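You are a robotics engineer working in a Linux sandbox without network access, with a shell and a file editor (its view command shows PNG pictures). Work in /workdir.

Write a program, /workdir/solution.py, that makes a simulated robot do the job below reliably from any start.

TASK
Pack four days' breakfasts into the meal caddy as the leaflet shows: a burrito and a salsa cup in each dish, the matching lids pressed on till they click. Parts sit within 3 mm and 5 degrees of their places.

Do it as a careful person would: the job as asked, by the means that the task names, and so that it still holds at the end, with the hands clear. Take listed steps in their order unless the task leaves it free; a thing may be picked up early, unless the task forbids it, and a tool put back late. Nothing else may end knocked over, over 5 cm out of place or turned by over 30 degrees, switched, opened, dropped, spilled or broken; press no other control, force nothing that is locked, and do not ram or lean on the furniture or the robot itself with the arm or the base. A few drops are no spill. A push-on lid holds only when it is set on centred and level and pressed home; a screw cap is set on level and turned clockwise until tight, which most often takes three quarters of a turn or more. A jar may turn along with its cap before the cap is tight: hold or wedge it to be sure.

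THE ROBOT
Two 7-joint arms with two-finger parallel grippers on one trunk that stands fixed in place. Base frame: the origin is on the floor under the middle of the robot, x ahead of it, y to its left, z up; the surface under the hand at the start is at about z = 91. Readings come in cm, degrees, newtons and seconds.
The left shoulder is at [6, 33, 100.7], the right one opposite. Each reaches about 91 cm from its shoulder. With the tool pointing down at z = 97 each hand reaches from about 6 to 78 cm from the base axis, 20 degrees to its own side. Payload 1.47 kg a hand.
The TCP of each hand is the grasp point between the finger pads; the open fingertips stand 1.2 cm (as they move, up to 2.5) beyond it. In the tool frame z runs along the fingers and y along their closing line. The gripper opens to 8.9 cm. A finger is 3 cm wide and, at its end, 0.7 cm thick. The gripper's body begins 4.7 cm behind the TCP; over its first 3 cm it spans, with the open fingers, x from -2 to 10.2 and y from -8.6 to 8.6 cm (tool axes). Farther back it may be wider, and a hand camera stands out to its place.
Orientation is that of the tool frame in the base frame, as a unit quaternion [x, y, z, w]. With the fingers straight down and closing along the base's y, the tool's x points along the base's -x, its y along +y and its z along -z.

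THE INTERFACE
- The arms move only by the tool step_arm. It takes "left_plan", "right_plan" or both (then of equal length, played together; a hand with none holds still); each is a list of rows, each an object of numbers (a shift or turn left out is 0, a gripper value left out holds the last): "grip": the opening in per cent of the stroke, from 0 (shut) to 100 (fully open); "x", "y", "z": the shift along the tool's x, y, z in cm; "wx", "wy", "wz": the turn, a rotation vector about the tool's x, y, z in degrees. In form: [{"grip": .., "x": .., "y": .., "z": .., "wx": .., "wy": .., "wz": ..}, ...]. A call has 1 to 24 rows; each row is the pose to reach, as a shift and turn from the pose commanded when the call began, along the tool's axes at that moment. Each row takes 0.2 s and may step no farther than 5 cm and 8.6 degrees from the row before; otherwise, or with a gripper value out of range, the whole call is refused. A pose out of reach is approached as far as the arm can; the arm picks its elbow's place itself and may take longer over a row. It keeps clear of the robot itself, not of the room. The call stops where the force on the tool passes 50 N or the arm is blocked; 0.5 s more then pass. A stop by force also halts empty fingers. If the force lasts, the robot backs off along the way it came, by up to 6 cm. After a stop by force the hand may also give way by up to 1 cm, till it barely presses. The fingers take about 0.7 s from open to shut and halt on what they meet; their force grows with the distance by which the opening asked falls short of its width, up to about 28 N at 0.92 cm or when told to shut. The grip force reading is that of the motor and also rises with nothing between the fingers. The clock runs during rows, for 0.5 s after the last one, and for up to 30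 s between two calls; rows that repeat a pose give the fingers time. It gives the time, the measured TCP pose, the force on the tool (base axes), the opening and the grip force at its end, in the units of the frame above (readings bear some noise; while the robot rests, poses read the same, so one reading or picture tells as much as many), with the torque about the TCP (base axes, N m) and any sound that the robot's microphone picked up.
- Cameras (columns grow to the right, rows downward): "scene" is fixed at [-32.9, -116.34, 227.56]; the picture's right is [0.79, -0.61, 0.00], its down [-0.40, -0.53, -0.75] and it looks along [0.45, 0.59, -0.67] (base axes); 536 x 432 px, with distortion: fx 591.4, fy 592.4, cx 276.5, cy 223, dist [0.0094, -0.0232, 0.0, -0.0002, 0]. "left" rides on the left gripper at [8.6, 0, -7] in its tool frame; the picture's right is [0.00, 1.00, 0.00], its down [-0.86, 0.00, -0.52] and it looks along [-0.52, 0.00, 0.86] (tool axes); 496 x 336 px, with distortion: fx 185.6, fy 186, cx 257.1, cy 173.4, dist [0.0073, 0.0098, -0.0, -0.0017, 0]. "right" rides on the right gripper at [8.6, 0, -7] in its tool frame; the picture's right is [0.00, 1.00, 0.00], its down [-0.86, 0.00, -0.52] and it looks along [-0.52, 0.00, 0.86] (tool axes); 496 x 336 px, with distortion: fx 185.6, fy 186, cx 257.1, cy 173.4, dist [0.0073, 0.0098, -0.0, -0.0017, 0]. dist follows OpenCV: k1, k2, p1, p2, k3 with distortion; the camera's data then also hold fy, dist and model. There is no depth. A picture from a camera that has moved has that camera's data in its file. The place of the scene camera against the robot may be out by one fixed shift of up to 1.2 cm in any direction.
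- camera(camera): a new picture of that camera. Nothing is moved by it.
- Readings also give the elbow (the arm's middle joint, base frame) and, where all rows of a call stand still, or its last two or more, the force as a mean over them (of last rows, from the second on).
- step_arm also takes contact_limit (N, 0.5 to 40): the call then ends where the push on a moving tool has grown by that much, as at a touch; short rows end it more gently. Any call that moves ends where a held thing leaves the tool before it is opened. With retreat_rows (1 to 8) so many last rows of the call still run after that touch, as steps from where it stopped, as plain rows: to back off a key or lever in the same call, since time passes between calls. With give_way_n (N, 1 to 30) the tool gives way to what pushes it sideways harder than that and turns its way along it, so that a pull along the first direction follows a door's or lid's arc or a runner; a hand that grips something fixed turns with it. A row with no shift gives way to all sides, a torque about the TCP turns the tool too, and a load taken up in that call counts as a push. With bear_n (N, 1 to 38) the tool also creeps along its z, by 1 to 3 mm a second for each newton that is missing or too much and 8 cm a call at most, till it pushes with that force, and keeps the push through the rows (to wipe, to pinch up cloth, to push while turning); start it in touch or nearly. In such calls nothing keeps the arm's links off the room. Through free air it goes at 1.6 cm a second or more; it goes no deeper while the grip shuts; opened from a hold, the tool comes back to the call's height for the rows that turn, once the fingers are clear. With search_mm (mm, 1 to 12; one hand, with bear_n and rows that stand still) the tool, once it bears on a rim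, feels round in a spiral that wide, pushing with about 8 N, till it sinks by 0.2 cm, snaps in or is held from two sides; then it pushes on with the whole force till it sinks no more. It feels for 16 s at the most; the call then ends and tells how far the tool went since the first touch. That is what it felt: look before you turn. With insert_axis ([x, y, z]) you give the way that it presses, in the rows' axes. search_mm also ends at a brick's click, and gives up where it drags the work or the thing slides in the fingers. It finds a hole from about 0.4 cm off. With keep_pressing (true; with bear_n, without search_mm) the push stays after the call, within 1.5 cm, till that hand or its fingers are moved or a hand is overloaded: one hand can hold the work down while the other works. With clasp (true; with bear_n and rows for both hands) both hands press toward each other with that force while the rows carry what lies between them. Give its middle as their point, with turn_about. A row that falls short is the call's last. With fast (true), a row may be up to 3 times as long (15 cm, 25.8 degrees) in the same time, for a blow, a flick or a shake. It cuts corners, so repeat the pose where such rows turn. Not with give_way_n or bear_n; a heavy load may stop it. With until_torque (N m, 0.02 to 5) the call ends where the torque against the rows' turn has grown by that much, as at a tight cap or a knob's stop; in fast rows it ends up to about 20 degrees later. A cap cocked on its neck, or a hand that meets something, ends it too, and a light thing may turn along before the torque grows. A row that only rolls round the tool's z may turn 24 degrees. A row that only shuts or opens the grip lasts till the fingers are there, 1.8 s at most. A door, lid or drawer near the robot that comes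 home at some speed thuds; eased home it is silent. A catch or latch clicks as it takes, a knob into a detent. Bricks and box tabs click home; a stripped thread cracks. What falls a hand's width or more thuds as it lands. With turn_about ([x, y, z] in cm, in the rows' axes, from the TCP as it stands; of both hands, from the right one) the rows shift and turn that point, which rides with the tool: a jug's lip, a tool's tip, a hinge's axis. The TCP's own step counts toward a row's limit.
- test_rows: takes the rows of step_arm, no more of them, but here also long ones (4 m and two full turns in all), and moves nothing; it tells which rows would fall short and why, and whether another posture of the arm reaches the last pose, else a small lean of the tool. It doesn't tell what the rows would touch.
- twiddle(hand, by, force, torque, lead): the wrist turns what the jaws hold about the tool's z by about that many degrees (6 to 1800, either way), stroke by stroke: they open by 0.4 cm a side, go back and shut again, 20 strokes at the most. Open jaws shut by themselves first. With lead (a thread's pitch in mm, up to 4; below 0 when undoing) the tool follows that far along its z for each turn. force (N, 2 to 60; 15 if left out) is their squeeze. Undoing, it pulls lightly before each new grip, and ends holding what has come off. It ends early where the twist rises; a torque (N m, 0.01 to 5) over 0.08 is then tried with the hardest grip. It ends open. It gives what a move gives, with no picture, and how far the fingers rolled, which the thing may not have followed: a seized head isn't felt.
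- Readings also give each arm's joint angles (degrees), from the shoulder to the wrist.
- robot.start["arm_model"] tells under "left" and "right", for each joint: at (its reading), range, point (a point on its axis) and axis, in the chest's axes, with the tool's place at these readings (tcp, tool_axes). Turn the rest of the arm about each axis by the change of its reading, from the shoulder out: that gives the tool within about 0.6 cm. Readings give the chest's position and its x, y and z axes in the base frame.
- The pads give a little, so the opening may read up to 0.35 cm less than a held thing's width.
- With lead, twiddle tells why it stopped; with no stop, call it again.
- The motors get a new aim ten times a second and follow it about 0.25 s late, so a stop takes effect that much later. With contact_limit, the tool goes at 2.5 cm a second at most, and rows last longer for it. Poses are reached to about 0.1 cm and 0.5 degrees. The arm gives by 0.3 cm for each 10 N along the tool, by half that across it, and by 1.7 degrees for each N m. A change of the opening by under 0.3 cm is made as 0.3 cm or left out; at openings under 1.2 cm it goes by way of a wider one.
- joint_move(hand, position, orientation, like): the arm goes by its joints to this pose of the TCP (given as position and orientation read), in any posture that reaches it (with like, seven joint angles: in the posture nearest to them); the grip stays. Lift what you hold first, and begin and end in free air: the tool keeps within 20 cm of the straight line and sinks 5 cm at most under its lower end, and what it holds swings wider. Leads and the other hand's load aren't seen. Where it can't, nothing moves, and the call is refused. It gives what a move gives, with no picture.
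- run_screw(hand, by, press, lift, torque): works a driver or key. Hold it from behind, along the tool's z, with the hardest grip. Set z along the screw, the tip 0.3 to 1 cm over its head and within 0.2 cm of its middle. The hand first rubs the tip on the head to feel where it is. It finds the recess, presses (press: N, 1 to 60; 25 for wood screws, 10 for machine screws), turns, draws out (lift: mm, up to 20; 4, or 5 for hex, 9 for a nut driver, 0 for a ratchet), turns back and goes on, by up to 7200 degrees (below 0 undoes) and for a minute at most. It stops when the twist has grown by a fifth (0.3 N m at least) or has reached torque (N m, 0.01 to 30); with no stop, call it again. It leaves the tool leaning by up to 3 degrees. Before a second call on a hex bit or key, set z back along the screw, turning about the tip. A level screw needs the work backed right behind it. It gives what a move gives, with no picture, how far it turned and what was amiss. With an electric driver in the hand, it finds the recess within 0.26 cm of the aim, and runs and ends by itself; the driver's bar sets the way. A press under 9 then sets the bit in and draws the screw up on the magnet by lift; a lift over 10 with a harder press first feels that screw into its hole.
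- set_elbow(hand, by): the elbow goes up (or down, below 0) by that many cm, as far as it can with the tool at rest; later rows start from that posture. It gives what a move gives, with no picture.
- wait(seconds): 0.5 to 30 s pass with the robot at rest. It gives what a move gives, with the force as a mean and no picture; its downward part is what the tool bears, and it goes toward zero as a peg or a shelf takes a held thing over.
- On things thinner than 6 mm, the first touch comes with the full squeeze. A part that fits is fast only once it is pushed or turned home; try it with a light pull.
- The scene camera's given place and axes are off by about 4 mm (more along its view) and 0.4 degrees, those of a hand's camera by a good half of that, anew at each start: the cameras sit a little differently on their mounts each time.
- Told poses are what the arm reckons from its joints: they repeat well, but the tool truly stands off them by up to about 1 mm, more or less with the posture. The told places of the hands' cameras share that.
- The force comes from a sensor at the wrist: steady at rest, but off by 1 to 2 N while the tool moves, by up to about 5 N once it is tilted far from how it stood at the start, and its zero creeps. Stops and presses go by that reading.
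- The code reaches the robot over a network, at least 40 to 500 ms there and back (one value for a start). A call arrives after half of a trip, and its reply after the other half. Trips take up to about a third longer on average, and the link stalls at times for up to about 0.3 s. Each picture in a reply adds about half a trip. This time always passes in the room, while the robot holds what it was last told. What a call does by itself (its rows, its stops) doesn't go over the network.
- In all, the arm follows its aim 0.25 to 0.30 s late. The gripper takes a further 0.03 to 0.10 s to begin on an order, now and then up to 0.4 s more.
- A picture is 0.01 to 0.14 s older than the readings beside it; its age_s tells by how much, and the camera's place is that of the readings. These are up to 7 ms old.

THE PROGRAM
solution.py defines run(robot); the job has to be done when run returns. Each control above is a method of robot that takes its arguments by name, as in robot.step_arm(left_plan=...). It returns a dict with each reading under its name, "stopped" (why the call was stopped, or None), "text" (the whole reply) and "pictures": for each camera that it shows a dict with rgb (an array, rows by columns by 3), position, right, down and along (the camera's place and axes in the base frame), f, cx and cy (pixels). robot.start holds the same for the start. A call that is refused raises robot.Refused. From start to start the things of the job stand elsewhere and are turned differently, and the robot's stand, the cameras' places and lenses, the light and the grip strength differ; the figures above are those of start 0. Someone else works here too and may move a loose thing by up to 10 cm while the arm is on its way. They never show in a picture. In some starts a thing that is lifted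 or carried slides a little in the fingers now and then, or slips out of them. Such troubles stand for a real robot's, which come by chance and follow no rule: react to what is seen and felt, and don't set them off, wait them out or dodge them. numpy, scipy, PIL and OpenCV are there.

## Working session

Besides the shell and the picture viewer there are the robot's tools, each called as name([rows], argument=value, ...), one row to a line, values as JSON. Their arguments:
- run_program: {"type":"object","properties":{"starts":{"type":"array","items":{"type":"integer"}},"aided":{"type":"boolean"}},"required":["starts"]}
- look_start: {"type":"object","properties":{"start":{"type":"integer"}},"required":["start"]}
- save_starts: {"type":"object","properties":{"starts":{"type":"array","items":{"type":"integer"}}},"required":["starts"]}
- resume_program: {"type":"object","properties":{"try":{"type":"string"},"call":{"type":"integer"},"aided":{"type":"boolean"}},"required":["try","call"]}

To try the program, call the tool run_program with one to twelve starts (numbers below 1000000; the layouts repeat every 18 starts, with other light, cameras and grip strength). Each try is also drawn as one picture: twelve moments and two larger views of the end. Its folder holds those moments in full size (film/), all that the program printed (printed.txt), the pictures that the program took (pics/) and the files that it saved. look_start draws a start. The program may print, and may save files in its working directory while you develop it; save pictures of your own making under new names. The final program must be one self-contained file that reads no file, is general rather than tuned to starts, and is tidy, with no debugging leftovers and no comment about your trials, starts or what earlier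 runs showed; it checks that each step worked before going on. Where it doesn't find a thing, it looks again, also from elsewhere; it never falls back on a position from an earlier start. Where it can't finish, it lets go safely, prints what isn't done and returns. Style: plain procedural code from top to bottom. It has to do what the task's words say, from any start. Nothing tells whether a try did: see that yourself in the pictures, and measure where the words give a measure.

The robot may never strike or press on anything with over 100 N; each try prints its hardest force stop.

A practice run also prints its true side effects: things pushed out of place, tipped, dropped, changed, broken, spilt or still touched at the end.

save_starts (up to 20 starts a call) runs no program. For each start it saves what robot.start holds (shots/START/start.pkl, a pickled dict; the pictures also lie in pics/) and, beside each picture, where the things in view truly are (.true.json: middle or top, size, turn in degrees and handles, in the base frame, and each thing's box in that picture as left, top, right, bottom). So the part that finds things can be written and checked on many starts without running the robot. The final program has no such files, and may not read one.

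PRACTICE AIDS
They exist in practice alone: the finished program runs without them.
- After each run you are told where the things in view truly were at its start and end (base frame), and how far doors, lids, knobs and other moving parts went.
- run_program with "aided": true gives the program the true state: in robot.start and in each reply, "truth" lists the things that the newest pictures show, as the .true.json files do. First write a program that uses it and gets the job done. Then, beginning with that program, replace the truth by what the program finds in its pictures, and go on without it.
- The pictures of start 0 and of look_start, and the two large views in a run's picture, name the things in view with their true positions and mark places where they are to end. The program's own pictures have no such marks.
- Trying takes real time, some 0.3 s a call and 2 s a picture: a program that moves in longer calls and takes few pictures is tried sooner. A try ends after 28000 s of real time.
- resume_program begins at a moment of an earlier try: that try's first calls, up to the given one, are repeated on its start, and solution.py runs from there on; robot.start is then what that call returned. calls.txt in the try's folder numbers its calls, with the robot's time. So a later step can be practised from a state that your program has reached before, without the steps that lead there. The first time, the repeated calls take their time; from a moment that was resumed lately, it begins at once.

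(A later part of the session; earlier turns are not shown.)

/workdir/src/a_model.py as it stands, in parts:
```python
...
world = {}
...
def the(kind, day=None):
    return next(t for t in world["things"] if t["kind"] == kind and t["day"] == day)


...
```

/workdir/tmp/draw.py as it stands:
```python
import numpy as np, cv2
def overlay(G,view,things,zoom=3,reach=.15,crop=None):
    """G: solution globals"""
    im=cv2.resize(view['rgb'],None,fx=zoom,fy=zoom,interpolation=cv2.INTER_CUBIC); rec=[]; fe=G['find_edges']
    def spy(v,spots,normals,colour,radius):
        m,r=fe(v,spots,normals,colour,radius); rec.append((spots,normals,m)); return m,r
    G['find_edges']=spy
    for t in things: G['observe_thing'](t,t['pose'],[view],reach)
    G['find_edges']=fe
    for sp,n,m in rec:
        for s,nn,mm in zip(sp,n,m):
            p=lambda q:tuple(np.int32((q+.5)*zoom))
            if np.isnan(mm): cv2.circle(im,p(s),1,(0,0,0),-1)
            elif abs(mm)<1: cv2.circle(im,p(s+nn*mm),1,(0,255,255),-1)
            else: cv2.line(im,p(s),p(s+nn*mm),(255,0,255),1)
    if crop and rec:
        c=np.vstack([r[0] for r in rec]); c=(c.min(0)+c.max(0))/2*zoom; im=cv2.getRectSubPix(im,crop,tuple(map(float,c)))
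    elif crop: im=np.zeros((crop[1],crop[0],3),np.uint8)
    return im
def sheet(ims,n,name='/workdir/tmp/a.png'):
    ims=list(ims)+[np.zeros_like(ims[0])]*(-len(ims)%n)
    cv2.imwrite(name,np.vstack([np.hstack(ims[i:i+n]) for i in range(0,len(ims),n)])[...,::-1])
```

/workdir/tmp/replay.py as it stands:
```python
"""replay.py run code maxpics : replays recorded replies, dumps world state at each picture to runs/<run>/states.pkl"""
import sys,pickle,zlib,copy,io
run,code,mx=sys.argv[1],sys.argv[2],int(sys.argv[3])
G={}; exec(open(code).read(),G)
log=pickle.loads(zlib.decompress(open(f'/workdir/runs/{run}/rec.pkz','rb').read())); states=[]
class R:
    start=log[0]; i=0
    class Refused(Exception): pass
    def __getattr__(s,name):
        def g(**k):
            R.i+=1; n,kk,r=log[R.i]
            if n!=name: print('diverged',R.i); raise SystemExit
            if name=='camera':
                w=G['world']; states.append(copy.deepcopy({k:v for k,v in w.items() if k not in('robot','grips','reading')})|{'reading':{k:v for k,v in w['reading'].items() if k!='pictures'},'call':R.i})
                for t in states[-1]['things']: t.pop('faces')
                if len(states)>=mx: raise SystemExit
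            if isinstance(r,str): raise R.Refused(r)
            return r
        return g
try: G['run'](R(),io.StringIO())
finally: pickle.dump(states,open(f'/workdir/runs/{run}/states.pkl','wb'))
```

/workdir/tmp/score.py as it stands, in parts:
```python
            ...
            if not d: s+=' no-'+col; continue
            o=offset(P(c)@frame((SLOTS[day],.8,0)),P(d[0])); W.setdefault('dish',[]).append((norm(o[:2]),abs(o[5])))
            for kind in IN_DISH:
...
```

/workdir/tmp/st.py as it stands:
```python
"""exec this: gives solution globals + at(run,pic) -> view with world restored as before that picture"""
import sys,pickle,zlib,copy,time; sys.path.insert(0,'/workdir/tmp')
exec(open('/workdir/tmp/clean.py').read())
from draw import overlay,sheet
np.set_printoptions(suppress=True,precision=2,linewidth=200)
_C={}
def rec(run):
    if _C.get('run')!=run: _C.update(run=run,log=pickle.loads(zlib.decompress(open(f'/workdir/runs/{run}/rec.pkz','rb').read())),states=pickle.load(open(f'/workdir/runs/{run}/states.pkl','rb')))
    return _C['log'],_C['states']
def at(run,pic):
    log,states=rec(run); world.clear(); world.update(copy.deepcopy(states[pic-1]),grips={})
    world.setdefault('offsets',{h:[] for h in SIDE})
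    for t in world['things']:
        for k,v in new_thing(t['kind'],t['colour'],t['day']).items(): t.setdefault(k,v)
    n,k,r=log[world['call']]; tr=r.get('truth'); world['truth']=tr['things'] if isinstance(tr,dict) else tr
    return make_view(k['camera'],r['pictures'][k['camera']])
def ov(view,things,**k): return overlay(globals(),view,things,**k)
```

run_program(starts=[37,39,41,42,43,44,45,46,48,49,50,51], aided=true)

```text
start 37: the program ran to its end; ended at 679 s after 458 calls; force stops 0; side effects: none; picture: runs/012_start37/film.png
truly, at the start (base frame, cm): meal caddy middle [61.5, -2.3, 93.2], turned -92.0 degrees; red burrito dish middle [71.0, 42.5, 92.1], turned -100.0 degrees; yellow burrito dish middle [71.0, 24.6, 92.1], turned -94.0 degrees; green burrito dish middle [68.1, 55.4, 92.1], turned 121.0 degrees; blue burrito dish middle [67.9, 32.7, 92.1], turned -88.0 degrees; chilled burrito middle [46.2, 51.9, 93.2], turned 9.0 degrees; chilled burrito middle [47.1, 44.6, 93.2], turned 5.0 degrees; chilled burrito middle [48.0, 37.4, 93.2], turned 8.0 degrees; chilled burrito middle [48.9, 30.1, 93.2], turned 6.0 degrees; red salsa cup middle [39.1, -25.5, 92.7], turned 173.0 degrees; green salsa cup middle [43.0, -43.0, 92.7], turned 135.0 degrees; red salsa cup middle [46.8, -32.2, 92.7], turned -32.0 degrees; green salsa cup middle [52.8, -55.8, 92.7], turned -132.0 degrees; red dome lid middle [64.4, -37.0, 92.7], turned -91.0 degrees; yellow dome lid middle [69.8, -54.5, 92.7], turned -85.0 degrees; green dome lid middle [63.3, -26.8, 92.7], turned -87.0 degrees
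truly, at the end (base frame, cm): meal caddy middle [61.5, -2.3, 93.2], turned -92.0 degrees; red burrito dish middle [62.8, 10.6, 93.3], turned -92.0 degrees; yellow burrito dish middle [62.7, 2.0, 93.3], turned -92.0 degrees; green burrito dish middle [62.5, -6.6, 93.3], turned -92.0 degrees; blue burrito dish middle [62.2, -15.2, 93.3], turned -91.0 degrees; chilled burrito middle [59.7, -6.6, 94.4], turned 0.0 degrees; chilled burrito middle [60.1, 2.0, 94.4], turned 0.0 degrees; chilled burrito middle [59.9, 10.7, 94.4], turned 0.0 degrees; chilled burrito middle [59.5, -15.2, 94.4], turned 0.0 degrees; red salsa cup middle [69.1, 10.3, 94.3], turned -143.0 degrees; green salsa cup middle [69.1, 1.8, 94.3], turned 179.0 degrees; red salsa cup middle [68.9, -6.7, 94.3], turned -2.0 degrees; green salsa cup middle [68.6, -15.3, 94.3], turned -89.0 degrees; red dome lid middle [62.8, 10.6, 95.5], turned -92.0 degrees; yellow dome lid middle [62.7, 2.0, 95.6], turned -92.0 degrees; green dome lid middle [62.5, -6.6, 95.5], turned -92.0 degrees
TUE lid: it can't be lined up with its place
TUE lid: it can't be lined up with its place
TUE lid: it can't be lined up with its place
TUE lid: it can't be lined up with its place
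All four breakfasts are packed and their lids clicked.

start 39: the program ran to its end; ended at 459 s after 298 calls; force stops 0; side effects: none; picture: runs/012_start39/film.png
truly, at the start (base frame, cm): meal caddy middle [47.4, -7.4, 93.2], turned -84.0 degrees; red burrito dish middle [66.2, 38.6, 92.1], turned 86.0 degrees; yellow burrito dish middle [62.1, 19.3, 92.1], turned -94.0 degrees; green burrito dish middle [57.1, 50.1, 92.1], turned 78.0 degrees; blue burrito dish middle [56.1, 29.1, 92.1], turned -86.0 degrees; chilled burrito middle [37.6, 42.1, 93.2], turned 0.0 degrees; chilled burrito middle [37.3, 34.8, 93.2], turned -4.0 degrees; chilled burrito middle [37.0, 27.5, 93.2], turned -1.0 degrees; chilled burrito middle [36.7, 20.2, 93.2], turned -3.0 degrees; red salsa cup middle [38.0, -32.8, 92.7], turned -43.0 degrees; green salsa cup middle [36.9, -47.5, 92.7], turned -94.0 degrees; red salsa cup middle [29.2, -8.8, 92.7], turned 97.0 degrees; green salsa cup middle [37.4, -55.5, 92.7], turned -35.0 degrees; red dome lid middle [56.3, -41.2, 92.7], turned -87.0 degrees; yellow dome lid middle [57.3, -63.5, 92.7], turned 96.0 degrees; green dome lid middle [57.5, -32.5, 92.7], turned -90.0 degrees
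truly, at the end (base frame, cm): meal caddy middle [47.4, -7.4, 93.2], turned -84.0 degrees; red burrito dish middle [47.1, 5.6, 93.3], turned -84.0 degrees; yellow burrito dish middle [48.0, -3.0, 93.3], turned -85.0 degrees; green burrito dish middle [48.9, -11.6, 93.3], turned -84.0 degrees; blue burrito dish middle [49.8, -20.1, 93.3], turned -84.0 degrees; chilled burrito middle [47.1, -20.5, 94.4], turned 7.0 degrees; chilled burrito middle [46.2, -12.0, 94.4], turned 7.0 degrees; chilled burrito middle [45.4, -3.2, 94.4], turned 5.0 degrees; chilled burrito middle [44.5, 5.3, 94.4], turned 7.0 degrees; red salsa cup middle [53.4, 6.3, 94.3], turned -5.0 degrees; green salsa cup middle [56.3, -19.5, 94.3], turned -43.0 degrees; red salsa cup middle [55.3, -10.9, 94.3], turned 74.0 degrees; green salsa cup middle [54.4, -2.4, 94.3], turned 29.0 degrees; red dome lid middle [47.1, 5.6, 95.5], turned -84.0 degrees; yellow dome lid middle [48.0, -3.0, 95.5], turned -85.0 degrees; green dome lid middle [48.9, -11.6, 95.5], turned -84.0 degrees
All four breakfasts are packed and their lids clicked.

start 41: the program ran to its end; ended at 616 s after 352 calls; force stops 0; side effects: none; picture: runs/012_start41/film.png
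truly, at the start (base frame, cm): meal caddy middle [60.8, -7.8, 93.2], turned -87.0 degrees; red burrito dish middle [69.7, 37.6, 92.1], turned -88.0 degrees; yellow burrito dish middle [68.0, 18.5, 92.1], turned -90.0 degrees; green burrito dish middle [73.1, 52.2, 92.1], turned 43.0 degrees; blue burrito dish middle [70.9, 26.3, 92.1], turned -92.0 degrees; chilled burrito middle [49.1, 43.0, 93.2], turned -1.0 degrees; chilled burrito middle [48.7, 35.7, 93.2], turned -5.0 degrees; chilled burrito middle [48.3, 28.4, 93.2], turned -2.0 degrees; chilled burrito middle [47.9, 21.2, 93.2], turned -4.0 degrees; red salsa cup middle [48.1, -32.8, 92.7], turned -72.0 degrees; green salsa cup middle [48.2, -41.2, 92.7], turned -145.0 degrees; red salsa cup middle [49.5, -59.9, 92.7], turned -158.0 degrees; green salsa cup middle [41.6, -59.1, 92.7], turned -3.0 degrees; red dome lid middle [77.3, -42.1, 92.7], turned -96.0 degrees; yellow dome lid middle [73.2, -59.6, 92.7], turned -92.0 degrees; green dome lid middle [70.8, -32.9, 92.7], turned -90.0 degrees
truly, at the end (base frame, cm): meal caddy middle [60.8, -7.8, 93.2], turned -87.0 degrees; red burrito dish middle [60.9, 5.1, 93.3], turned -87.0 degrees; yellow burrito dish middle [61.6, -3.4, 93.3], turned -87.0 degrees; green burrito dish middle [62.1, -12.0, 93.3], turned -87.0 degrees; blue burrito dish middle [62.6, -20.7, 93.3], turned -87.0 degrees; chilled burrito middle [58.2, 4.8, 94.4], turned 3.0 degrees; chilled burrito middle [60.0, -21.1, 94.4], turned 3.0 degrees; chilled burrito middle [58.9, -3.6, 94.4], turned 3.0 degrees; chilled burrito middle [59.4, -12.4, 94.4], turned 3.0 degrees; red salsa cup middle [67.4, 5.3, 94.3], turned -38.0 degrees; green salsa cup middle [69.1, -20.3, 94.3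], turned -111.0 degrees; red salsa cup middle [68.6, -11.6, 94.3], turned -108.0 degrees; green salsa cup middle [68.0, -3.1, 94.3], turned 60.0 degrees; red dome lid middle [60.9, 5.1, 95.5], turned -87.0 degrees; yellow dome lid middle [61.6, -3.4, 95.5], turned -87.0 degrees; green dome lid middle [62.1, -12.0, 95.6], turned -87.0 degrees
All four breakfasts are packed and their lids clicked.

start 42: the program ran to its end; ended at 502 s after 294 calls; force stops 0; side effects: none; picture: runs/012_start42/film.png
truly, at the start (base frame, cm): meal caddy middle [49.4, -8.2, 93.2], turned -94.0 degrees; red burrito dish middle [61.5, 35.9, 92.1], turned -91.0 degrees; yellow burrito dish middle [57.6, 19.6, 92.1], turned -87.0 degrees; green burrito dish middle [59.8, 53.7, 92.1], turned -55.0 degrees; blue burrito dish middle [58.0, 27.2, 92.1], turned -90.0 degrees; chilled burrito middle [39.4, 42.3, 93.2], turned 2.0 degrees; chilled burrito middle [39.4, 35.0, 93.2], turned -2.0 degrees; chilled burrito middle [39.4, 27.7, 93.2], turned 1.0 degrees; chilled burrito middle [39.5, 20.4, 93.2], turned -1.0 degrees; red salsa cup middle [33.2, -38.5, 92.7], turned -115.0 degrees; green salsa cup middle [43.2, -62.1, 92.7], turned 102.0 degrees; red salsa cup middle [37.6, -51.3, 92.7], turned -21.0 degrees; green salsa cup middle [31.2, -59.0, 92.7], turned 61.0 degrees; red dome lid middle [55.6, -41.4, 92.7], turned -93.0 degrees; yellow dome lid middle [61.3, -60.4, 92.7], turned -98.0 degrees; green dome lid middle [57.5, -32.5, 92.7], turned -90.0 degrees
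truly, at the end (base frame, cm): meal caddy middle [49.4, -8.2, 93.2], turned -94.0 degrees; red burrito dish middle [51.3, 4.6, 93.3], turned -94.0 degrees; yellow burrito dish middle [50.7, -3.9, 93.3], turned -94.0 degrees; green burrito dish middle [50.2, -12.5, 93.3], turned -94.0 degrees; blue burrito dish middle [49.6, -21.1, 93.3], turned -94.0 degrees; chilled burrito middle [47.6, -12.4, 94.4], turned -4.0 degrees; chilled burrito middle [48.7, 4.8, 94.4], turned -2.0 degrees; chilled burrito middle [48.1, -3.7, 94.4], turned -3.0 degrees; chilled burrito middle [47.0, -21.0, 94.4], turned -3.0 degrees; red salsa cup middle [57.8, 4.3, 94.3], turned -74.0 degrees; green salsa cup middle [56.0, -21.7, 94.3], turned 145.0 degrees; red salsa cup middle [56.7, -13.0, 94.3], turned 35.0 degrees; green salsa cup middle [57.3, -4.4, 94.3], turned 132.0 degrees; red dome lid middle [51.3, 4.6, 95.5], turned -94.0 degrees; yellow dome lid middle [50.7, -3.9, 95.5], turned -94.0 degrees; green dome lid middle [50.2, -12.5, 95.5], turned -94.0 degrees
All four breakfasts are packed and their lids clicked.

start 43: the program ran to its end; ended at 514 s after 335 calls; force stops 0; side effects: none; picture: runs/012_start43/film.png
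truly, at the start (base frame, cm): meal caddy middle [54.2, -1.5, 93.2], turned -100.0 degrees; red burrito dish middle [68.1, 41.5, 92.1], turned -93.0 degrees; yellow burrito dish middle [69.4, 24.7, 92.1], turned -88.0 degrees; green burrito dish middle [72.1, 52.2, 92.1], turned 103.0 degrees; blue burrito dish middle [68.0, 32.2, 92.1], turned -90.0 degrees; chilled burrito middle [49.3, 50.7, 93.2], turned 0.0 degrees; chilled burrito middle [49.1, 43.5, 93.2], turned -4.0 degrees; chilled burrito middle [48.9, 36.2, 93.2], turned -1.0 degrees; chilled burrito middle [48.7, 28.9, 93.2], turned -3.0 degrees; red salsa cup middle [49.5, -27.2, 92.7], turned -33.0 degrees; green salsa cup middle [48.5, -57.0, 92.7], turned -168.0 degrees; red salsa cup middle [52.5, -38.0, 92.7], turned 63.0 degrees; green salsa cup middle [43.7, -44.5, 92.7], turned -99.0 degrees; red dome lid middle [70.6, -37.7, 92.7], turned -87.0 degrees; yellow dome lid middle [77.8, -56.7, 92.7], turned -91.0 degrees; green dome lid middle [65.8, -28.9, 92.7], turned -85.0 degrees
truly, at the end (base frame, cm): meal caddy middle [54.2, -1.5, 93.2], turned -100.0 degrees; red burrito dish middle [57.3, 11.0, 93.3], turned -100.0 degrees; yellow burrito dish middle [56.0, 2.6, 93.3], turned -100.0 degrees; green burrito dish middle [54.4, -5.9, 93.3], turned -100.0 degrees; blue burrito dish middle [53.0, -14.4, 93.3], turned -100.0 degrees; chilled burrito middle [51.9, -5.5, 94.4], turned -11.0 degrees; chilled burrito middle [54.8, 11.5, 94.4], turned -9.0 degrees; chilled burrito middle [53.3, 3.0, 94.4], turned -11.0 degrees; chilled burrito middle [50.5, -13.8, 94.4], turned -10.0 degrees; red salsa cup middle [60.7, -7.1, 94.3], turned -28.0 degrees; green salsa cup middle [59.4, -15.5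, 94.3], turned -118.0 degrees; red salsa cup middle [63.7, 10.0, 94.3], turned 84.0 degrees; green salsa cup middle [62.3, 1.5, 94.3], turned -63.0 degrees; red dome lid middle [57.3, 11.0, 95.5], turned -100.0 degrees; yellow dome lid middle [56.0, 2.6, 95.6], turned -100.0 degrees; green dome lid middle [54.4, -5.9, 95.5], turned -100.0 degrees
All four breakfasts are packed and their lids clicked.

start 44: the program ran to its end; ended at 467 s after 315 calls; force stops 0; side effects: none; picture: runs/012_start44/film.png
truly, at the start (base frame, cm): meal caddy middle [46.5, 7.0, 93.2], turned -90.0 degrees; red burrito dish middle [60.0, 50.1, 92.1], turned -95.0 degrees; yellow burrito dish middle [63.4, 24.8, 92.1], turned 3.0 degrees; green burrito dish middle [63.8, 65.9, 92.1], turned 2.0 degrees; blue burrito dish middle [59.8, 40.4, 92.1], turned -95.0 degrees; chilled burrito middle [38.6, 54.8, 93.2], turned -3.0 degrees; chilled burrito middle [38.0, 47.5, 93.2], turned -7.0 degrees; chilled burrito middle [37.4, 40.2, 93.2], turned -4.0 degrees; chilled burrito middle [36.9, 33.1, 93.2], turned -7.0 degrees; red salsa cup middle [38.9, -43.3, 92.7], turned -156.0 degrees; green salsa cup middle [37.9, -19.9, 92.7], turned -87.0 degrees; red salsa cup middle [32.7, -35.1, 92.7], turned 50.0 degrees; green salsa cup middle [33.9, -27.0, 92.7], turned 81.0 degrees; red dome lid middle [56.3, -26.9, 92.7], turned -88.0 degrees; yellow dome lid middle [65.6, -43.7, 92.7], turned -90.0 degrees; green dome lid middle [68.9, -17.4, 92.7], turned 95.0 degrees
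truly, at the end (base frame, cm): meal caddy middle [46.5, 7.0, 93.2], turned -90.0 degrees; red burrito dish middle [47.5, 19.9, 93.3], turned -90.0 degrees; yellow burrito dish middle [47.6, 11.3, 93.3], turned -90.0 degrees; green burrito dish middle [47.6, 2.6, 93.3], turned -90.0 degrees; blue burrito dish middle [47.7, -5.9, 93.3], turned -90.0 degrees; chilled burrito middle [45.0, 11.3, 94.4], turned 1.0 degrees; chilled burrito middle [44.9, 19.8, 94.4], turned 0.0 degrees; chilled burrito middle [45.0, 2.6, 94.4], turned 1.0 degrees; chilled burrito middle [44.9, -5.9, 94.4], turned 0.0 degrees; red salsa cup middle [53.9, 19.9, 94.3], turned -110.0 degrees; green salsa cup middle [54.1, 11.4, 94.3], turned -57.0 degrees; red salsa cup middle [54.2, 2.6, 94.3], turned 81.0 degrees; green salsa cup middle [54.1, -5.9, 94.3], turned 96.0 degrees; red dome lid middle [47.5, 19.9, 95.5], turned -90.0 degrees; yellow dome lid middle [47.6, 11.3, 95.5], turned -90.0 degrees; green dome lid middle [47.6, 2.6, 95.5], turned -90.0 degrees
All four breakfasts are packed and their lids clicked.

start 45: the program ran to its end; ended at 624 s after 352 calls; force stops 0; side effects: none; picture: runs/012_start45/film.png
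truly, at the start (base frame, cm): meal caddy middle [57.6, 7.6, 93.2], turned -92.0 degrees; red burrito dish middle [68.4, 51.2, 92.1], turned -96.0 degrees; yellow burrito dish middle [70.8, 34.5, 92.1], turned -85.0 degrees; green burrito dish middle [61.5, 68.2, 92.1], turned -74.0 degrees; blue burrito dish middle [68.0, 42.2, 92.1], turned -90.0 degrees; chilled burrito middle [48.7, 55.7, 93.2], turned 2.0 degrees; chilled burrito middle [48.7, 48.4, 93.2], turned -2.0 degrees; chilled burrito middle [48.6, 41.1, 93.2], turned 1.0 degrees; chilled burrito middle [48.6, 33.8, 93.2], turned -1.0 degrees; red salsa cup middle [41.4, 5.4, 92.7], turned 176.0 degrees; green salsa cup middle [51.5, -26.0, 92.7], turned -16.0 degrees; red salsa cup middle [40.6, -26.2, 92.7], turned 30.0 degrees; green salsa cup middle [51.4, -46.1, 92.7], turned -31.0 degrees; red dome lid middle [70.4, -27.0, 92.7], turned -94.0 degrees; yellow dome lid middle [70.6, -44.4, 92.7], turned 96.0 degrees; green dome lid middle [66.9, -18.0, 92.7], turned 94.0 degrees
truly, at the end (base frame, cm): meal caddy middle [57.6, 7.6, 93.2], turned -92.0 degrees; red burrito dish middle [59.0, 20.4, 93.3], turned -92.0 degrees; yellow burrito dish middle [58.8, 11.8, 93.3], turned -91.0 degrees; green burrito dish middle [58.5, 3.2, 93.3], turned -91.0 degrees; blue burrito dish middle [58.3, -5.4, 93.3], turned -91.0 degrees; chilled burrito middle [56.1, 12.0, 94.4], turned -2.0 degrees; chilled burrito middle [55.6, -5.3, 94.4], turned -2.0 degrees; chilled burrito middle [56.4, 20.5, 94.4], turned -2.0 degrees; chilled burrito middle [56.0, 3.2, 94.4], turned -2.0 degrees; red salsa cup middle [65.4, 20.1, 94.3], turned -155.0 degrees; green salsa cup middle [64.8, -5.6, 94.3], turned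 11.0 degrees; red salsa cup middle [65.1, 2.9, 94.3], turned 59.0 degrees; green salsa cup middle [65.4, 11.6, 94.3], turned 29.0 degrees; red dome lid middle [59.0, 20.4, 95.5], turned -92.0 degrees; yellow dome lid middle [58.8, 11.8, 95.5], turned -91.0 degrees; green dome lid middle [58.5, 3.2, 95.5], turned -91.0 degrees
TUE lid: it can't be lined up with its place
All four breakfasts are packed and their lids clicked.

start 46: the program ran to its end; ended at 648 s after 391 calls; force stops 0; side effects: none; picture: runs/012_start46/film.png
truly, at the start (base frame, cm): meal caddy middle [46.3, -5.4, 93.2], turned 2.0 degrees; red burrito dish middle [61.3, 34.7, 92.1], turned -90.0 degrees; yellow burrito dish middle [54.0, 12.9, 92.1], turned -92.0 degrees; green burrito dish middle [59.1, 52.9, 92.1], turned -145.0 degrees; blue burrito dish middle [65.8, 24.6, 92.1], turned -90.0 degrees; chilled burrito middle [38.2, 45.8, 93.2], turned 2.0 degrees; chilled burrito middle [38.3, 38.5, 93.2], turned -2.0 degrees; chilled burrito middle [38.3, 31.2, 93.2], turned 1.0 degrees; chilled burrito middle [38.3, 23.9, 93.2], turned -1.0 degrees; red salsa cup middle [38.1, -65.5, 92.7], turned -60.0 degrees; green salsa cup middle [40.9, -49.6, 92.7], turned 116.0 degrees; red salsa cup middle [33.4, -42.2, 92.7], turned -29.0 degrees; green salsa cup middle [42.7, -24.2, 92.7], turned 0.0 degrees; red dome lid middle [57.9, -41.0, 92.7], turned -90.0 degrees; yellow dome lid middle [53.4, -61.5, 92.7], turned -76.0 degrees; green dome lid middle [56.1, -30.8, 92.7], turned -94.0 degrees
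truly, at the end (base frame, cm): meal caddy middle [46.3, -5.4, 93.2], turned 2.0 degrees; red burrito dish middle [33.5, -4.8, 93.3], turned 2.0 degrees; yellow burrito dish middle [42.1, -4.5, 93.3], turned 2.0 degrees; green burrito dish middle [50.7, -4.2, 93.3], turned 2.0 degrees; blue burrito dish middle [59.2, -3.8, 93.3], turned 2.0 degrees; chilled burrito middle [50.8, -6.9, 94.4], turned 92.0 degrees; chilled burrito middle [42.2, -7.1, 94.4], turned 92.0 degrees; chilled burrito middle [59.2, -6.5, 94.4], turned 92.0 degrees; chilled burrito middle [33.6, -7.4, 94.4], turned 93.0 degrees; red salsa cup middle [50.5, 2.2, 94.3], turned 48.0 degrees; green salsa cup middle [58.9, 2.6, 94.3], turned -167.0 degrees; red salsa cup middle [33.3, 1.5, 94.3], turned 49.0 degrees; green salsa cup middle [41.9, 2.0, 94.3], turned 50.0 degrees; red dome lid middle [33.5, -4.8, 95.5], turned 2.0 degrees; yellow dome lid middle [42.1, -4.5, 95.5], turned 2.0 degrees; green dome lid middle [50.7, -4.2, 95.5], turned 2.0 degrees
THU lid: it slipped out of the fingers
All four breakfasts are packed and their lids clicked.

start 48: the program ran to its end; ended at 467 s after 301 calls; force stops 0; side effects: none; picture: runs/012_start48/film.png
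truly, at the start (base frame, cm): meal caddy middle [51.1, 2.2, 93.2], turned -93.0 degrees; red burrito dish middle [65.0, 46.3, 92.1], turned -79.0 degrees; yellow burrito dish middle [63.0, 28.5, 92.1], turned -90.0 degrees; green burrito dish middle [63.6, 63.1, 92.1], turned 176.0 degrees; blue burrito dish middle [65.5, 36.1, 92.1], turned -87.0 degrees; chilled burrito middle [44.3, 55.9, 93.2], turned 3.0 degrees; chilled burrito middle [44.4, 48.6, 93.2], turned -1.0 degrees; chilled burrito middle [44.5, 41.3, 93.2], turned 2.0 degrees; chilled burrito middle [44.6, 34.0, 93.2], turned 0.0 degrees; red salsa cup middle [68.2, -0.8, 92.7], turned 107.0 degrees; green salsa cup middle [37.1, -31.4, 92.7], turned 124.0 degrees; red salsa cup middle [47.8, -31.9, 92.7], turned -116.0 degrees; green salsa cup middle [40.8, -53.6, 92.7], turned 15.0 degrees; red dome lid middle [62.6, -31.9, 92.7], turned -92.0 degrees; yellow dome lid middle [60.2, -52.2, 92.7], turned -96.0 degrees; green dome lid middle [61.2, -22.3, 92.7], turned -92.0 degrees
truly, at the end (base frame, cm): meal caddy middle [51.1, 2.2, 93.2], turned -93.0 degrees; red burrito dish middle [52.7, 15.1, 93.3], turned -93.0 degrees; yellow burrito dish middle [52.3, 6.4, 93.3], turned -93.0 degrees; green burrito dish middle [52.0, -2.1, 93.3], turned -93.0 degrees; blue burrito dish middle [51.5, -10.8, 93.3], turned -93.0 degrees; chilled burrito middle [48.8, -10.7, 94.4], turned -2.0 degrees; chilled burrito middle [49.5, 6.5, 94.4], turned -3.0 degrees; chilled burrito middle [50.1, 15.2, 94.4], turned -3.0 degrees; chilled burrito middle [49.4, -2.2, 94.4], turned -4.0 degrees; red salsa cup middle [58.4, -2.6, 94.3], turned 106.0 degrees; green salsa cup middle [58.9, 6.0, 94.3], turned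 168.0 degrees; red salsa cup middle [59.1, 14.7, 94.3], turned -87.0 degrees; green salsa cup middle [58.0, -11.1, 94.3], turned 73.0 degrees; red dome lid middle [52.7, 15.1, 95.5], turned -93.0 degrees; yellow dome lid middle [52.4, 6.4, 95.6], turned -93.0 degrees; green dome lid middle [52.0, -2.1, 95.5], turned -93.0 degrees
All four breakfasts are packed and their lids clicked.

start 49: the program ran to its end; ended at 513 s after 291 calls; force stops 0; side effects: none; picture: runs/012_start49/film.png
truly, at the start (base frame, cm): meal caddy middle [46.9, 6.5, 93.2], turned -88.0 degrees; red burrito dish middle [63.6, 51.8, 92.1], turned -90.0 degrees; yellow burrito dish middle [59.5, 33.9, 92.1], turned -89.0 degrees; green burrito dish middle [62.1, 65.3, 92.1], turned 52.0 degrees; blue burrito dish middle [60.8, 43.0, 92.1], turned -87.0 degrees; chilled burrito middle [39.7, 57.5, 93.2], turned -5.0 degrees; chilled burrito middle [38.8, 50.3, 93.2], turned -9.0 degrees; chilled burrito middle [37.9, 43.0, 93.2], turned -6.0 degrees; chilled burrito middle [37.0, 35.8, 93.2], turned -8.0 degrees; red salsa cup middle [34.2, -20.9, 92.7], turned -140.0 degrees; green salsa cup middle [38.5, -41.4, 92.7], turned -52.0 degrees; red salsa cup middle [30.6, 7.6, 92.7], turned -108.0 degrees; green salsa cup middle [40.6, -49.4, 92.7], turned -59.0 degrees; red dome lid middle [54.7, -27.4, 92.7], turned -86.0 degrees; yellow dome lid middle [58.0, -47.4, 92.7], turned -66.0 degrees; green dome lid middle [53.2, -18.3, 92.7], turned -91.0 degrees
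truly, at the end (base frame, cm): meal caddy middle [46.9, 6.5, 93.2], turned -88.0 degrees; red burrito dish middle [47.6, 19.4, 93.3], turned -88.0 degrees; yellow burrito dish middle [47.9, 10.8, 93.3], turned -88.0 degrees; green burrito dish middle [48.1, 2.3, 93.3], turned -88.0 degrees; blue burrito dish middle [48.3, -6.4, 93.3], turned -88.0 degrees; chilled burrito middle [45.4, 2.2, 94.4], turned 2.0 degrees; chilled burrito middle [45.6, -6.5, 94.4], turned 3.0 degrees; chilled burrito middle [44.9, 19.5, 94.4], turned 2.0 degrees; chilled burrito middle [45.2, 10.7, 94.4], turned 3.0 degrees; red salsa cup middle [54.6, 2.4, 94.3], turned -107.0 degrees; green salsa cup middle [54.3, 10.8, 94.3], turned -5.0 degrees; red salsa cup middle [54.1, 19.5, 94.3], turned -78.0 degrees; green salsa cup middle [54.8, -6.2, 94.3], turned 2.0 degrees; red dome lid middle [47.6, 19.4, 95.5], turned -88.0 degrees; yellow dome lid middle [47.9, 10.8, 95.5], turned -88.0 degrees; green dome lid middle [48.1, 2.3, 95.5], turned -88.0 degrees
All four breakfasts are packed and their lids clicked.

start 50: the program ran to its end; ended at 559 s after 363 calls; force stops 0; side effects: none; picture: runs/012_start50/film.png
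truly, at the start (base frame, cm): meal caddy middle [57.6, 2.9, 93.2], turned -95.0 degrees; red burrito dish middle [69.7, 45.4, 92.1], turned -85.0 degrees; yellow burrito dish middle [61.6, 27.4, 92.1], turned -92.0 degrees; green burrito dish middle [66.4, 61.9, 92.1], turned 174.0 degrees; blue burrito dish middle [68.4, 36.3, 92.1], turned -88.0 degrees; chilled burrito middle [43.0, 55.6, 93.2], turned -1.0 degrees; chilled burrito middle [42.6, 48.4, 93.2], turned -5.0 degrees; chilled burrito middle [42.2, 41.1, 93.2], turned -2.0 degrees; chilled burrito middle [41.8, 33.8, 93.2], turned -4.0 degrees; red salsa cup middle [48.8, -33.8, 92.7], turned -10.0 degrees; green salsa cup middle [47.5, -51.0, 92.7], turned 100.0 degrees; red salsa cup middle [38.7, -11.8, 92.7], turned -14.0 degrees; green salsa cup middle [39.0, -51.3, 92.7], turned 133.0 degrees; red dome lid middle [65.1, -32.9, 92.7], turned -90.0 degrees; yellow dome lid middle [73.5, -51.2, 92.7], turned 80.0 degrees; green dome lid middle [60.7, -23.6, 92.7], turned -85.0 degrees
truly, at the end (base frame, cm): meal caddy middle [57.6, 2.9, 93.2], turned -95.0 degrees; red burrito dish middle [59.8, 15.6, 93.3], turned -95.0 degrees; yellow burrito dish middle [59.0, 7.0, 93.3], turned -95.0 degrees; green burrito dish middle [58.2, -1.4, 93.3], turned -95.0 degrees; blue burrito dish middle [57.4, -10.0, 93.3], turned -95.0 degrees; chilled burrito middle [55.5, -1.2, 94.4], turned -4.0 degrees; chilled burrito middle [57.2, 15.9, 94.4], turned -5.0 degrees; chilled burrito middle [56.4, 7.2, 94.4], turned -6.0 degrees; chilled burrito middle [54.7, -10.0, 94.4], turned -6.0 degrees; red salsa cup middle [64.5, -1.9, 94.3], turned 16.0 degrees; green salsa cup middle [63.9, -10.6, 94.3],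 turned 141.0 degrees; red salsa cup middle [66.3, 14.9, 94.3], turned 26.0 degrees; green salsa cup middle [65.5, 6.3, 94.3], turned -157.0 degrees; red dome lid middle [59.8, 15.7, 95.6], turned -95.0 degrees; yellow dome lid middle [59.0, 7.0, 95.5], turned -95.0 degrees; green dome lid middle [58.2, -1.4, 95.6], turned -95.0 degrees
truly, parts that move: far cabinet right top drawer slides from 0 (shut) to 360 (open) mm: 0 at the start, 0 to 0 on the way, 0 at the end; far cabinet left drawer slides from 0 (shut) to 360 (open) mm: 0 at the start, 0 to 0 on the way, 0 at the end
THU burrito: it slipped out of the fingers
THU lid: the fingers met something on the way down
THU lid: the fingers met something on the way down
THU lid: the fingers met something on the way down
All four breakfasts are packed and their lids clicked.

start 51: the program ran to its end; ended at 515 s after 350 calls; force stops 0; side effects: none; picture: runs/012_start51/film.png
truly, at the start (base frame, cm): meal caddy middle [53.7, -6.7, 93.2], turned -95.0 degrees; red burrito dish middle [64.3, 35.2, 92.1], turned -95.0 degrees; yellow burrito dish middle [56.4, 18.3, 92.1], turned -90.0 degrees; green burrito dish middle [63.0, 45.9, 92.1], turned 69.0 degrees; blue burrito dish middle [58.0, 27.2, 92.1], turned -90.0 degrees; chilled burrito middle [36.9, 46.0, 93.2], turned 1.0 degrees; chilled burrito middle [36.8, 38.7, 93.2], turned -3.0 degrees; chilled burrito middle [37.8, 31.7, 93.2], turned -1.0 degrees; chilled burrito middle [36.6, 24.1, 93.2], turned -2.0 degrees; red salsa cup middle [33.2, -7.0, 92.7], turned -154.0 degrees; green salsa cup middle [34.6, -40.5, 92.7], turned -48.0 degrees; red salsa cup middle [37.9, -67.1, 92.7], turned -44.0 degrees; green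 salsa cup middle [43.3, -56.8, 92.7], turned -173.0 degrees; red dome lid middle [55.2, -41.8, 92.7], turned -94.0 degrees; yellow dome lid middle [60.8, -62.3, 92.7], turned 64.0 degrees; green dome lid middle [56.2, -32.3, 92.7], turned -89.0 degrees
truly, at the end (base frame, cm): meal caddy middle [53.7, -6.7, 93.2], turned -95.0 degrees; red burrito dish middle [55.8, 6.1, 93.3], turned -95.0 degrees; yellow burrito dish middle [55.0, -2.6, 93.3], turned -95.0 degrees; green burrito dish middle [54.4, -11.1, 93.3], turned -95.0 degrees; blue burrito dish middle [53.7, -19.7, 93.3], turned -95.0 degrees; chilled burrito middle [50.9, -19.5, 94.4], turned -5.0 degrees; chilled burrito middle [51.8, -10.9, 94.4], turned -5.0 degrees; chilled burrito middle [52.3, -2.4, 94.4], turned -5.0 degrees; chilled burrito middle [53.2, 6.3, 94.4], turned -4.0 degrees; red salsa cup middle [62.3, 5.4, 94.3], turned -133.0 degrees; green salsa cup middle [61.4, -3.2, 94.3], turned -9.0 degrees; red salsa cup middle [61.0, -11.6, 94.3], turned 23.0 degrees; green salsa cup middle [60.1, -20.2, 94.3], turned -133.0 degrees; red dome lid middle [55.8, 6.1, 95.5], turned -95.0 degrees; yellow dome lid middle [55.0, -2.6, 95.5], turned -95.0 degrees; green dome lid middle [54.4, -11.1, 95.5], turned -95.0 degrees
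WED cup: the fingers didn't close on it
All four breakfasts are packed and their lids clicked.
```

```bash
cd /workdir; cp -r src tmp/src012; python3 tmp/score.py runs/012*; (for s in 37 45 50 51 46 41; do python3 tmp/replay.py 012_start$s runs/012_start$s/solution.py 999 >/dev/null 2>&1; done) & 
```

```text
012_start37 t 679.1  dis 1,3,4,4/1 bur 3,1,2,1/2 cup 2,1,1,1/0 lid 0,0,0/0 | plans 23 relay 1 caught 8 slid 23 lost 0 nopress 0 unreach 0
      444.8 TROUBLE TUE lid: it can't be lined up with its place
      481.8 TROUBLE TUE lid: it can't be lined up with its place
      519.8 TROUBLE TUE lid: it can't be lined up with its place
      556.8 TROUBLE TUE lid: it can't be lined up with its place
012_start39 t 459.2  dis 3,3,3,3/1 bur 0,1,1,1/1 cup 1,1,0,1/0 lid 0,0,0/0 | plans 16 relay 0 caught 0 slid 3 lost 0 nopress 0 unreach 0
012_start41 t 615.4  dis 0,2,3,3/0 bur 2,1,3,3/0 cup 1,1,1,1/0 lid 0,0,0/0 | plans 17 relay 1 caught 8 slid 5 lost 0 nopress 0 unreach 0
012_start42 t 502.0  dis 2,2,3,3/0 bur 0,0,1,1/2 cup 2,1,1,2/0 lid 0,0,0/0 | plans 16 relay 0 caught 0 slid 0 lost 0 nopress 0 unreach 0
012_start43 t 513.5  dis 1,3,2,3/0 bur 1,1,1,2/1 cup 1,1,1,0/0 lid 0,0,0/0 | plans 17 relay 1 caught 4 slid 5 lost 0 nopress 0 unreach 6
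012_start44 t 467.2  dis 2,3,3,4/0 bur 1,0,0,2/1 cup 1,1,1,1/0 lid 0,0,0/0 | plans 18 relay 0 caught 1 slid 1 lost 0 nopress 0 unreach 0
012_start45 t 624.0  dis 2,3,3,4/1 bur 0,2,2,1/1 cup 1,1,2,1/0 lid 0,0,0/0 | plans 18 relay 1 caught 0 slid 6 lost 0 nopress 0 unreach 0
      567.0 TROUBLE TUE lid: it can't be lined up with its place
012_start46 t 648.1  dis 3,3,3,4/0 bur 0,0,1,1/1 cup 2,0,1,1/0 lid 0,0,0/0 | plans 19 relay 0 caught 9 slid 3 lost 1 nopress 1 unreach 1
      568.8 TROUBLE THU lid: it slipped out of the fingers
012_start48 t 467.2  dis 1,2,3,3/0 bur 1,2,2,1/1 cup 1,1,2,0/0 lid 0,1,0/0 | plans 16 relay 0 caught 1 slid 1 lost 0 nopress 0 unreach 0
012_start49 t 512.6  dis 4,4,3,2/0 bur 2,1,1,1/1 cup 1,2,1,0/0 lid 0,0,0/0 | plans 16 relay 0 caught 0 slid 0 lost 0 nopress 0 unreach 0
012_start50 t 558.7  dis 3,3,2,1/0 bur 1,1,1,2/1 cup 1,1,2,1/0 lid 1,0,0/0 | plans 21 relay 2 caught 2 slid 4 lost 0 nopress 0 unreach 0
      228.4 TROUBLE THU burrito: it slipped out of the fingers
      348.8 TROUBLE THU lid: the fingers met something on the way down
      359.7 TROUBLE THU lid: the fingers met something on the way down
      374.8 TROUBLE THU lid: the fingers met something on the way down
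012_start51 t 514.6  dis 2,2,3,3/0 bur 1,1,1,2/1 cup 1,1,2,1/0 lid 0,0,0/0 | plans 17 relay 0 caught 8 slid 7 lost 0 nopress 0 unreach 0
      240.2 TROUBLE WED cup: the fingers didn't close on it
```

```bash
cd /workdir && sed -i 's/SLOTS\[day\],.8,0/SLOTS[day],1.0,0/' tmp/score.py; tmp/lg 012_start37 415 484 "gap [5-8]\|follow" | cut -c1-120; echo; tmp/lg 012_start45 540 568 "gap [5-8]\|follow" | cut -c1-120
```

```text
 416.2 HEARD snap
 420.9 press True
 420.9 PLAN TUE lid try 1 right cost .8 take (69.61 -54.66 3.71 y-175.9 t10.0) put (62.51 2.14 6.59 y178.1 t10.0) 
 422.9 pic 75 call 283
 427.2 pic 76 call 285
 432.1 gap 4.95 -> 5.20 9.6 N
 432.1 pic 77 call 288
 432.1 fingers [-.01 -.46 -.39 -2.57 -.14] .96
 437.1 pic 78 call 291
 437.1 fingers [0 -.87 .2 -15.16 .05] .83
 437.1 held SLID [-.87 .2 -15.16] e [-.39 .04 .14] dyaw .4 tilt 1
 439.2 pic 79 call 293
 439.2 fingers [0 .87 .03 14.82 -.02] .96
 439.2 held SLID [.87 .03 14.82] e [.03 -.01 .02] dyaw .4 tilt 15
 441.0 pic 80 call 295
 441.0 fingers [0 -.74 .16 -12.95 .13] .80
 441.0 held SLID [-.74 .16 -12.95] e [-.32 -.07 .12] dyaw .4 tilt 0
 443.0 pic 81 call 297
 443.0 fingers [0 .76 0 12.85 .02] .96
 443.0 held SLID [.76 0 12.85] e [-.02 -.05 -.05] dyaw .3 tilt 13
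 444.8 pic 82 call 299
 444.8 fingers [0 -.85 .2 -14.93 .11] .81
 444.8 held SLID [-.85 .2 -14.93] e [-.39 -.03 .15] dyaw .3 tilt 1
 444.8 TROUBLE TUE lid: it can't be lined up with its place
 458.3 pic 83 call 306
 458.3 find TUE lid True (42.83 1.88 .00 y-.1 t0.0) .81 s1.91 e [.03 -.02 0 ] dyaw -.1 tilt 0
 458.3 PLAN TUE lid try 2 right cost .9 take (42.83 1.64 3.71 y-90.1 t10.0) put (62.48 1.94 6.59 y178.3 t10.0) 
 461.4 pic 84 call 309
 465.8 pic 85 call 311
 470.9 gap 4.95 -> 5.24 7.7 N
 470.9 pic 86 call 314
 470.9 fingers [-.01 -.4 -.29 -1.89 -.19] .96
 476.0 pic 87 call 317
 476.0 fingers [0 -.62 .03 -9.47 .1 ] .81
 476.0 held SLID [-.62 .03 -9.47] e [-.26 -.06 -.01] dyaw .5 tilt 0
 477.5 pic 88 call 319
 477.5 fingers [0 .55 -.02 8.92 .07] .96
 477.5 held SLID [.55 -.02 8.92] e [0 -.07 -.11] dyaw .1 tilt 10
 478.9 pic 89 call 321
 478.9 fingers [0 -.55 .09 -9.05 .08] .82
 478.9 held SLID [-.55 .09 -9.05] e [-.26 0 .01] dyaw .7 tilt 1
 480.4 pic 90 call 323
 480.4 fingers [0 .56 -.01 8.99 .07] .96
 480.4 held SLID [.56 -.01 8.99] e [.07 -.03 -.03] dyaw .0 tilt 10
 481.8 pic 91 call 325
 481.8 fingers [0 -.63 .12 -10.46 .13] .81
 481.8 held SLID [-.63 .12 -10.46] e [-.28 -.04 -.01] dyaw .6 tilt 1
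 481.8 TROUBLE TUE lid: it can't be lined up with its place

 541.4 pic 77 call 305
 546.1 pic 78 call 307
 552.5 gap 4.95 -> 5.24 7.7 N
 552.5 pic 79 call 310
 552.5 fingers [.01 -.4 -.28 -2.42 .17] .96
 558.2 pic 80 call 313
 558.2 fingers [0 -.29 .03 -4.57 -.04] .81
 558.2 held SLID [-.29 .03 -4.57] e [-.13 .05 .07] dyaw -.1 tilt 0
 560.1 pic 81 call 315
 560.1 fingers [0 .31 0 4.66 -.04] .96
 560.1 held SLID [.31 0 4.66] e [.05 .03 .06] dyaw -.2 tilt 4
 561.9 pic 82 call 317
 561.9 fingers [0 -.37 .05 -5.8 -.07] .79
 561.9 held SLID [-.37 .05 -5.8 ] e [-.16 .03 .02] dyaw -.2 tilt 0
 564.5 pic 83 call 319
 564.5 fingers [0 .37 -.01 5.78 -.01] .96
 564.5 held SLID [.37 -.01 5.78] e [.01 .07 .08] dyaw .3 tilt 5
 567.0 pic 84 call 321
 567.0 fingers [0 -.3 .02 -4.52 -.08] .79
 567.0 held SLID [-.3 .02 -4.52] e [-.16 .03 .04] dyaw -.3 tilt 0
 567.0 TROUBLE TUE lid: it can't be lined up with its place
```

```bash
cd /workdir && sleep 100; ls runs/012*/states.pkl; cat > tmp/x.py <<'E'
exec(open('tmp/st.py').read())
ims=[]
for pic in (77,78):
    v=at('012_start37',pic); t=the('lid',1); t['pose']=v['tool']@world['in hand']
    ims.append(ov(v,[t],zoom=2,reach=.25)[:,200:800])
sheet(ims,2)
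E
python3 tmp/x.py
```

```text
runs/012_start37/states.pkl
runs/012_start45/states.pkl
runs/012_start46/states.pkl
runs/012_start50/states.pkl
runs/012_start51/states.pkl
```

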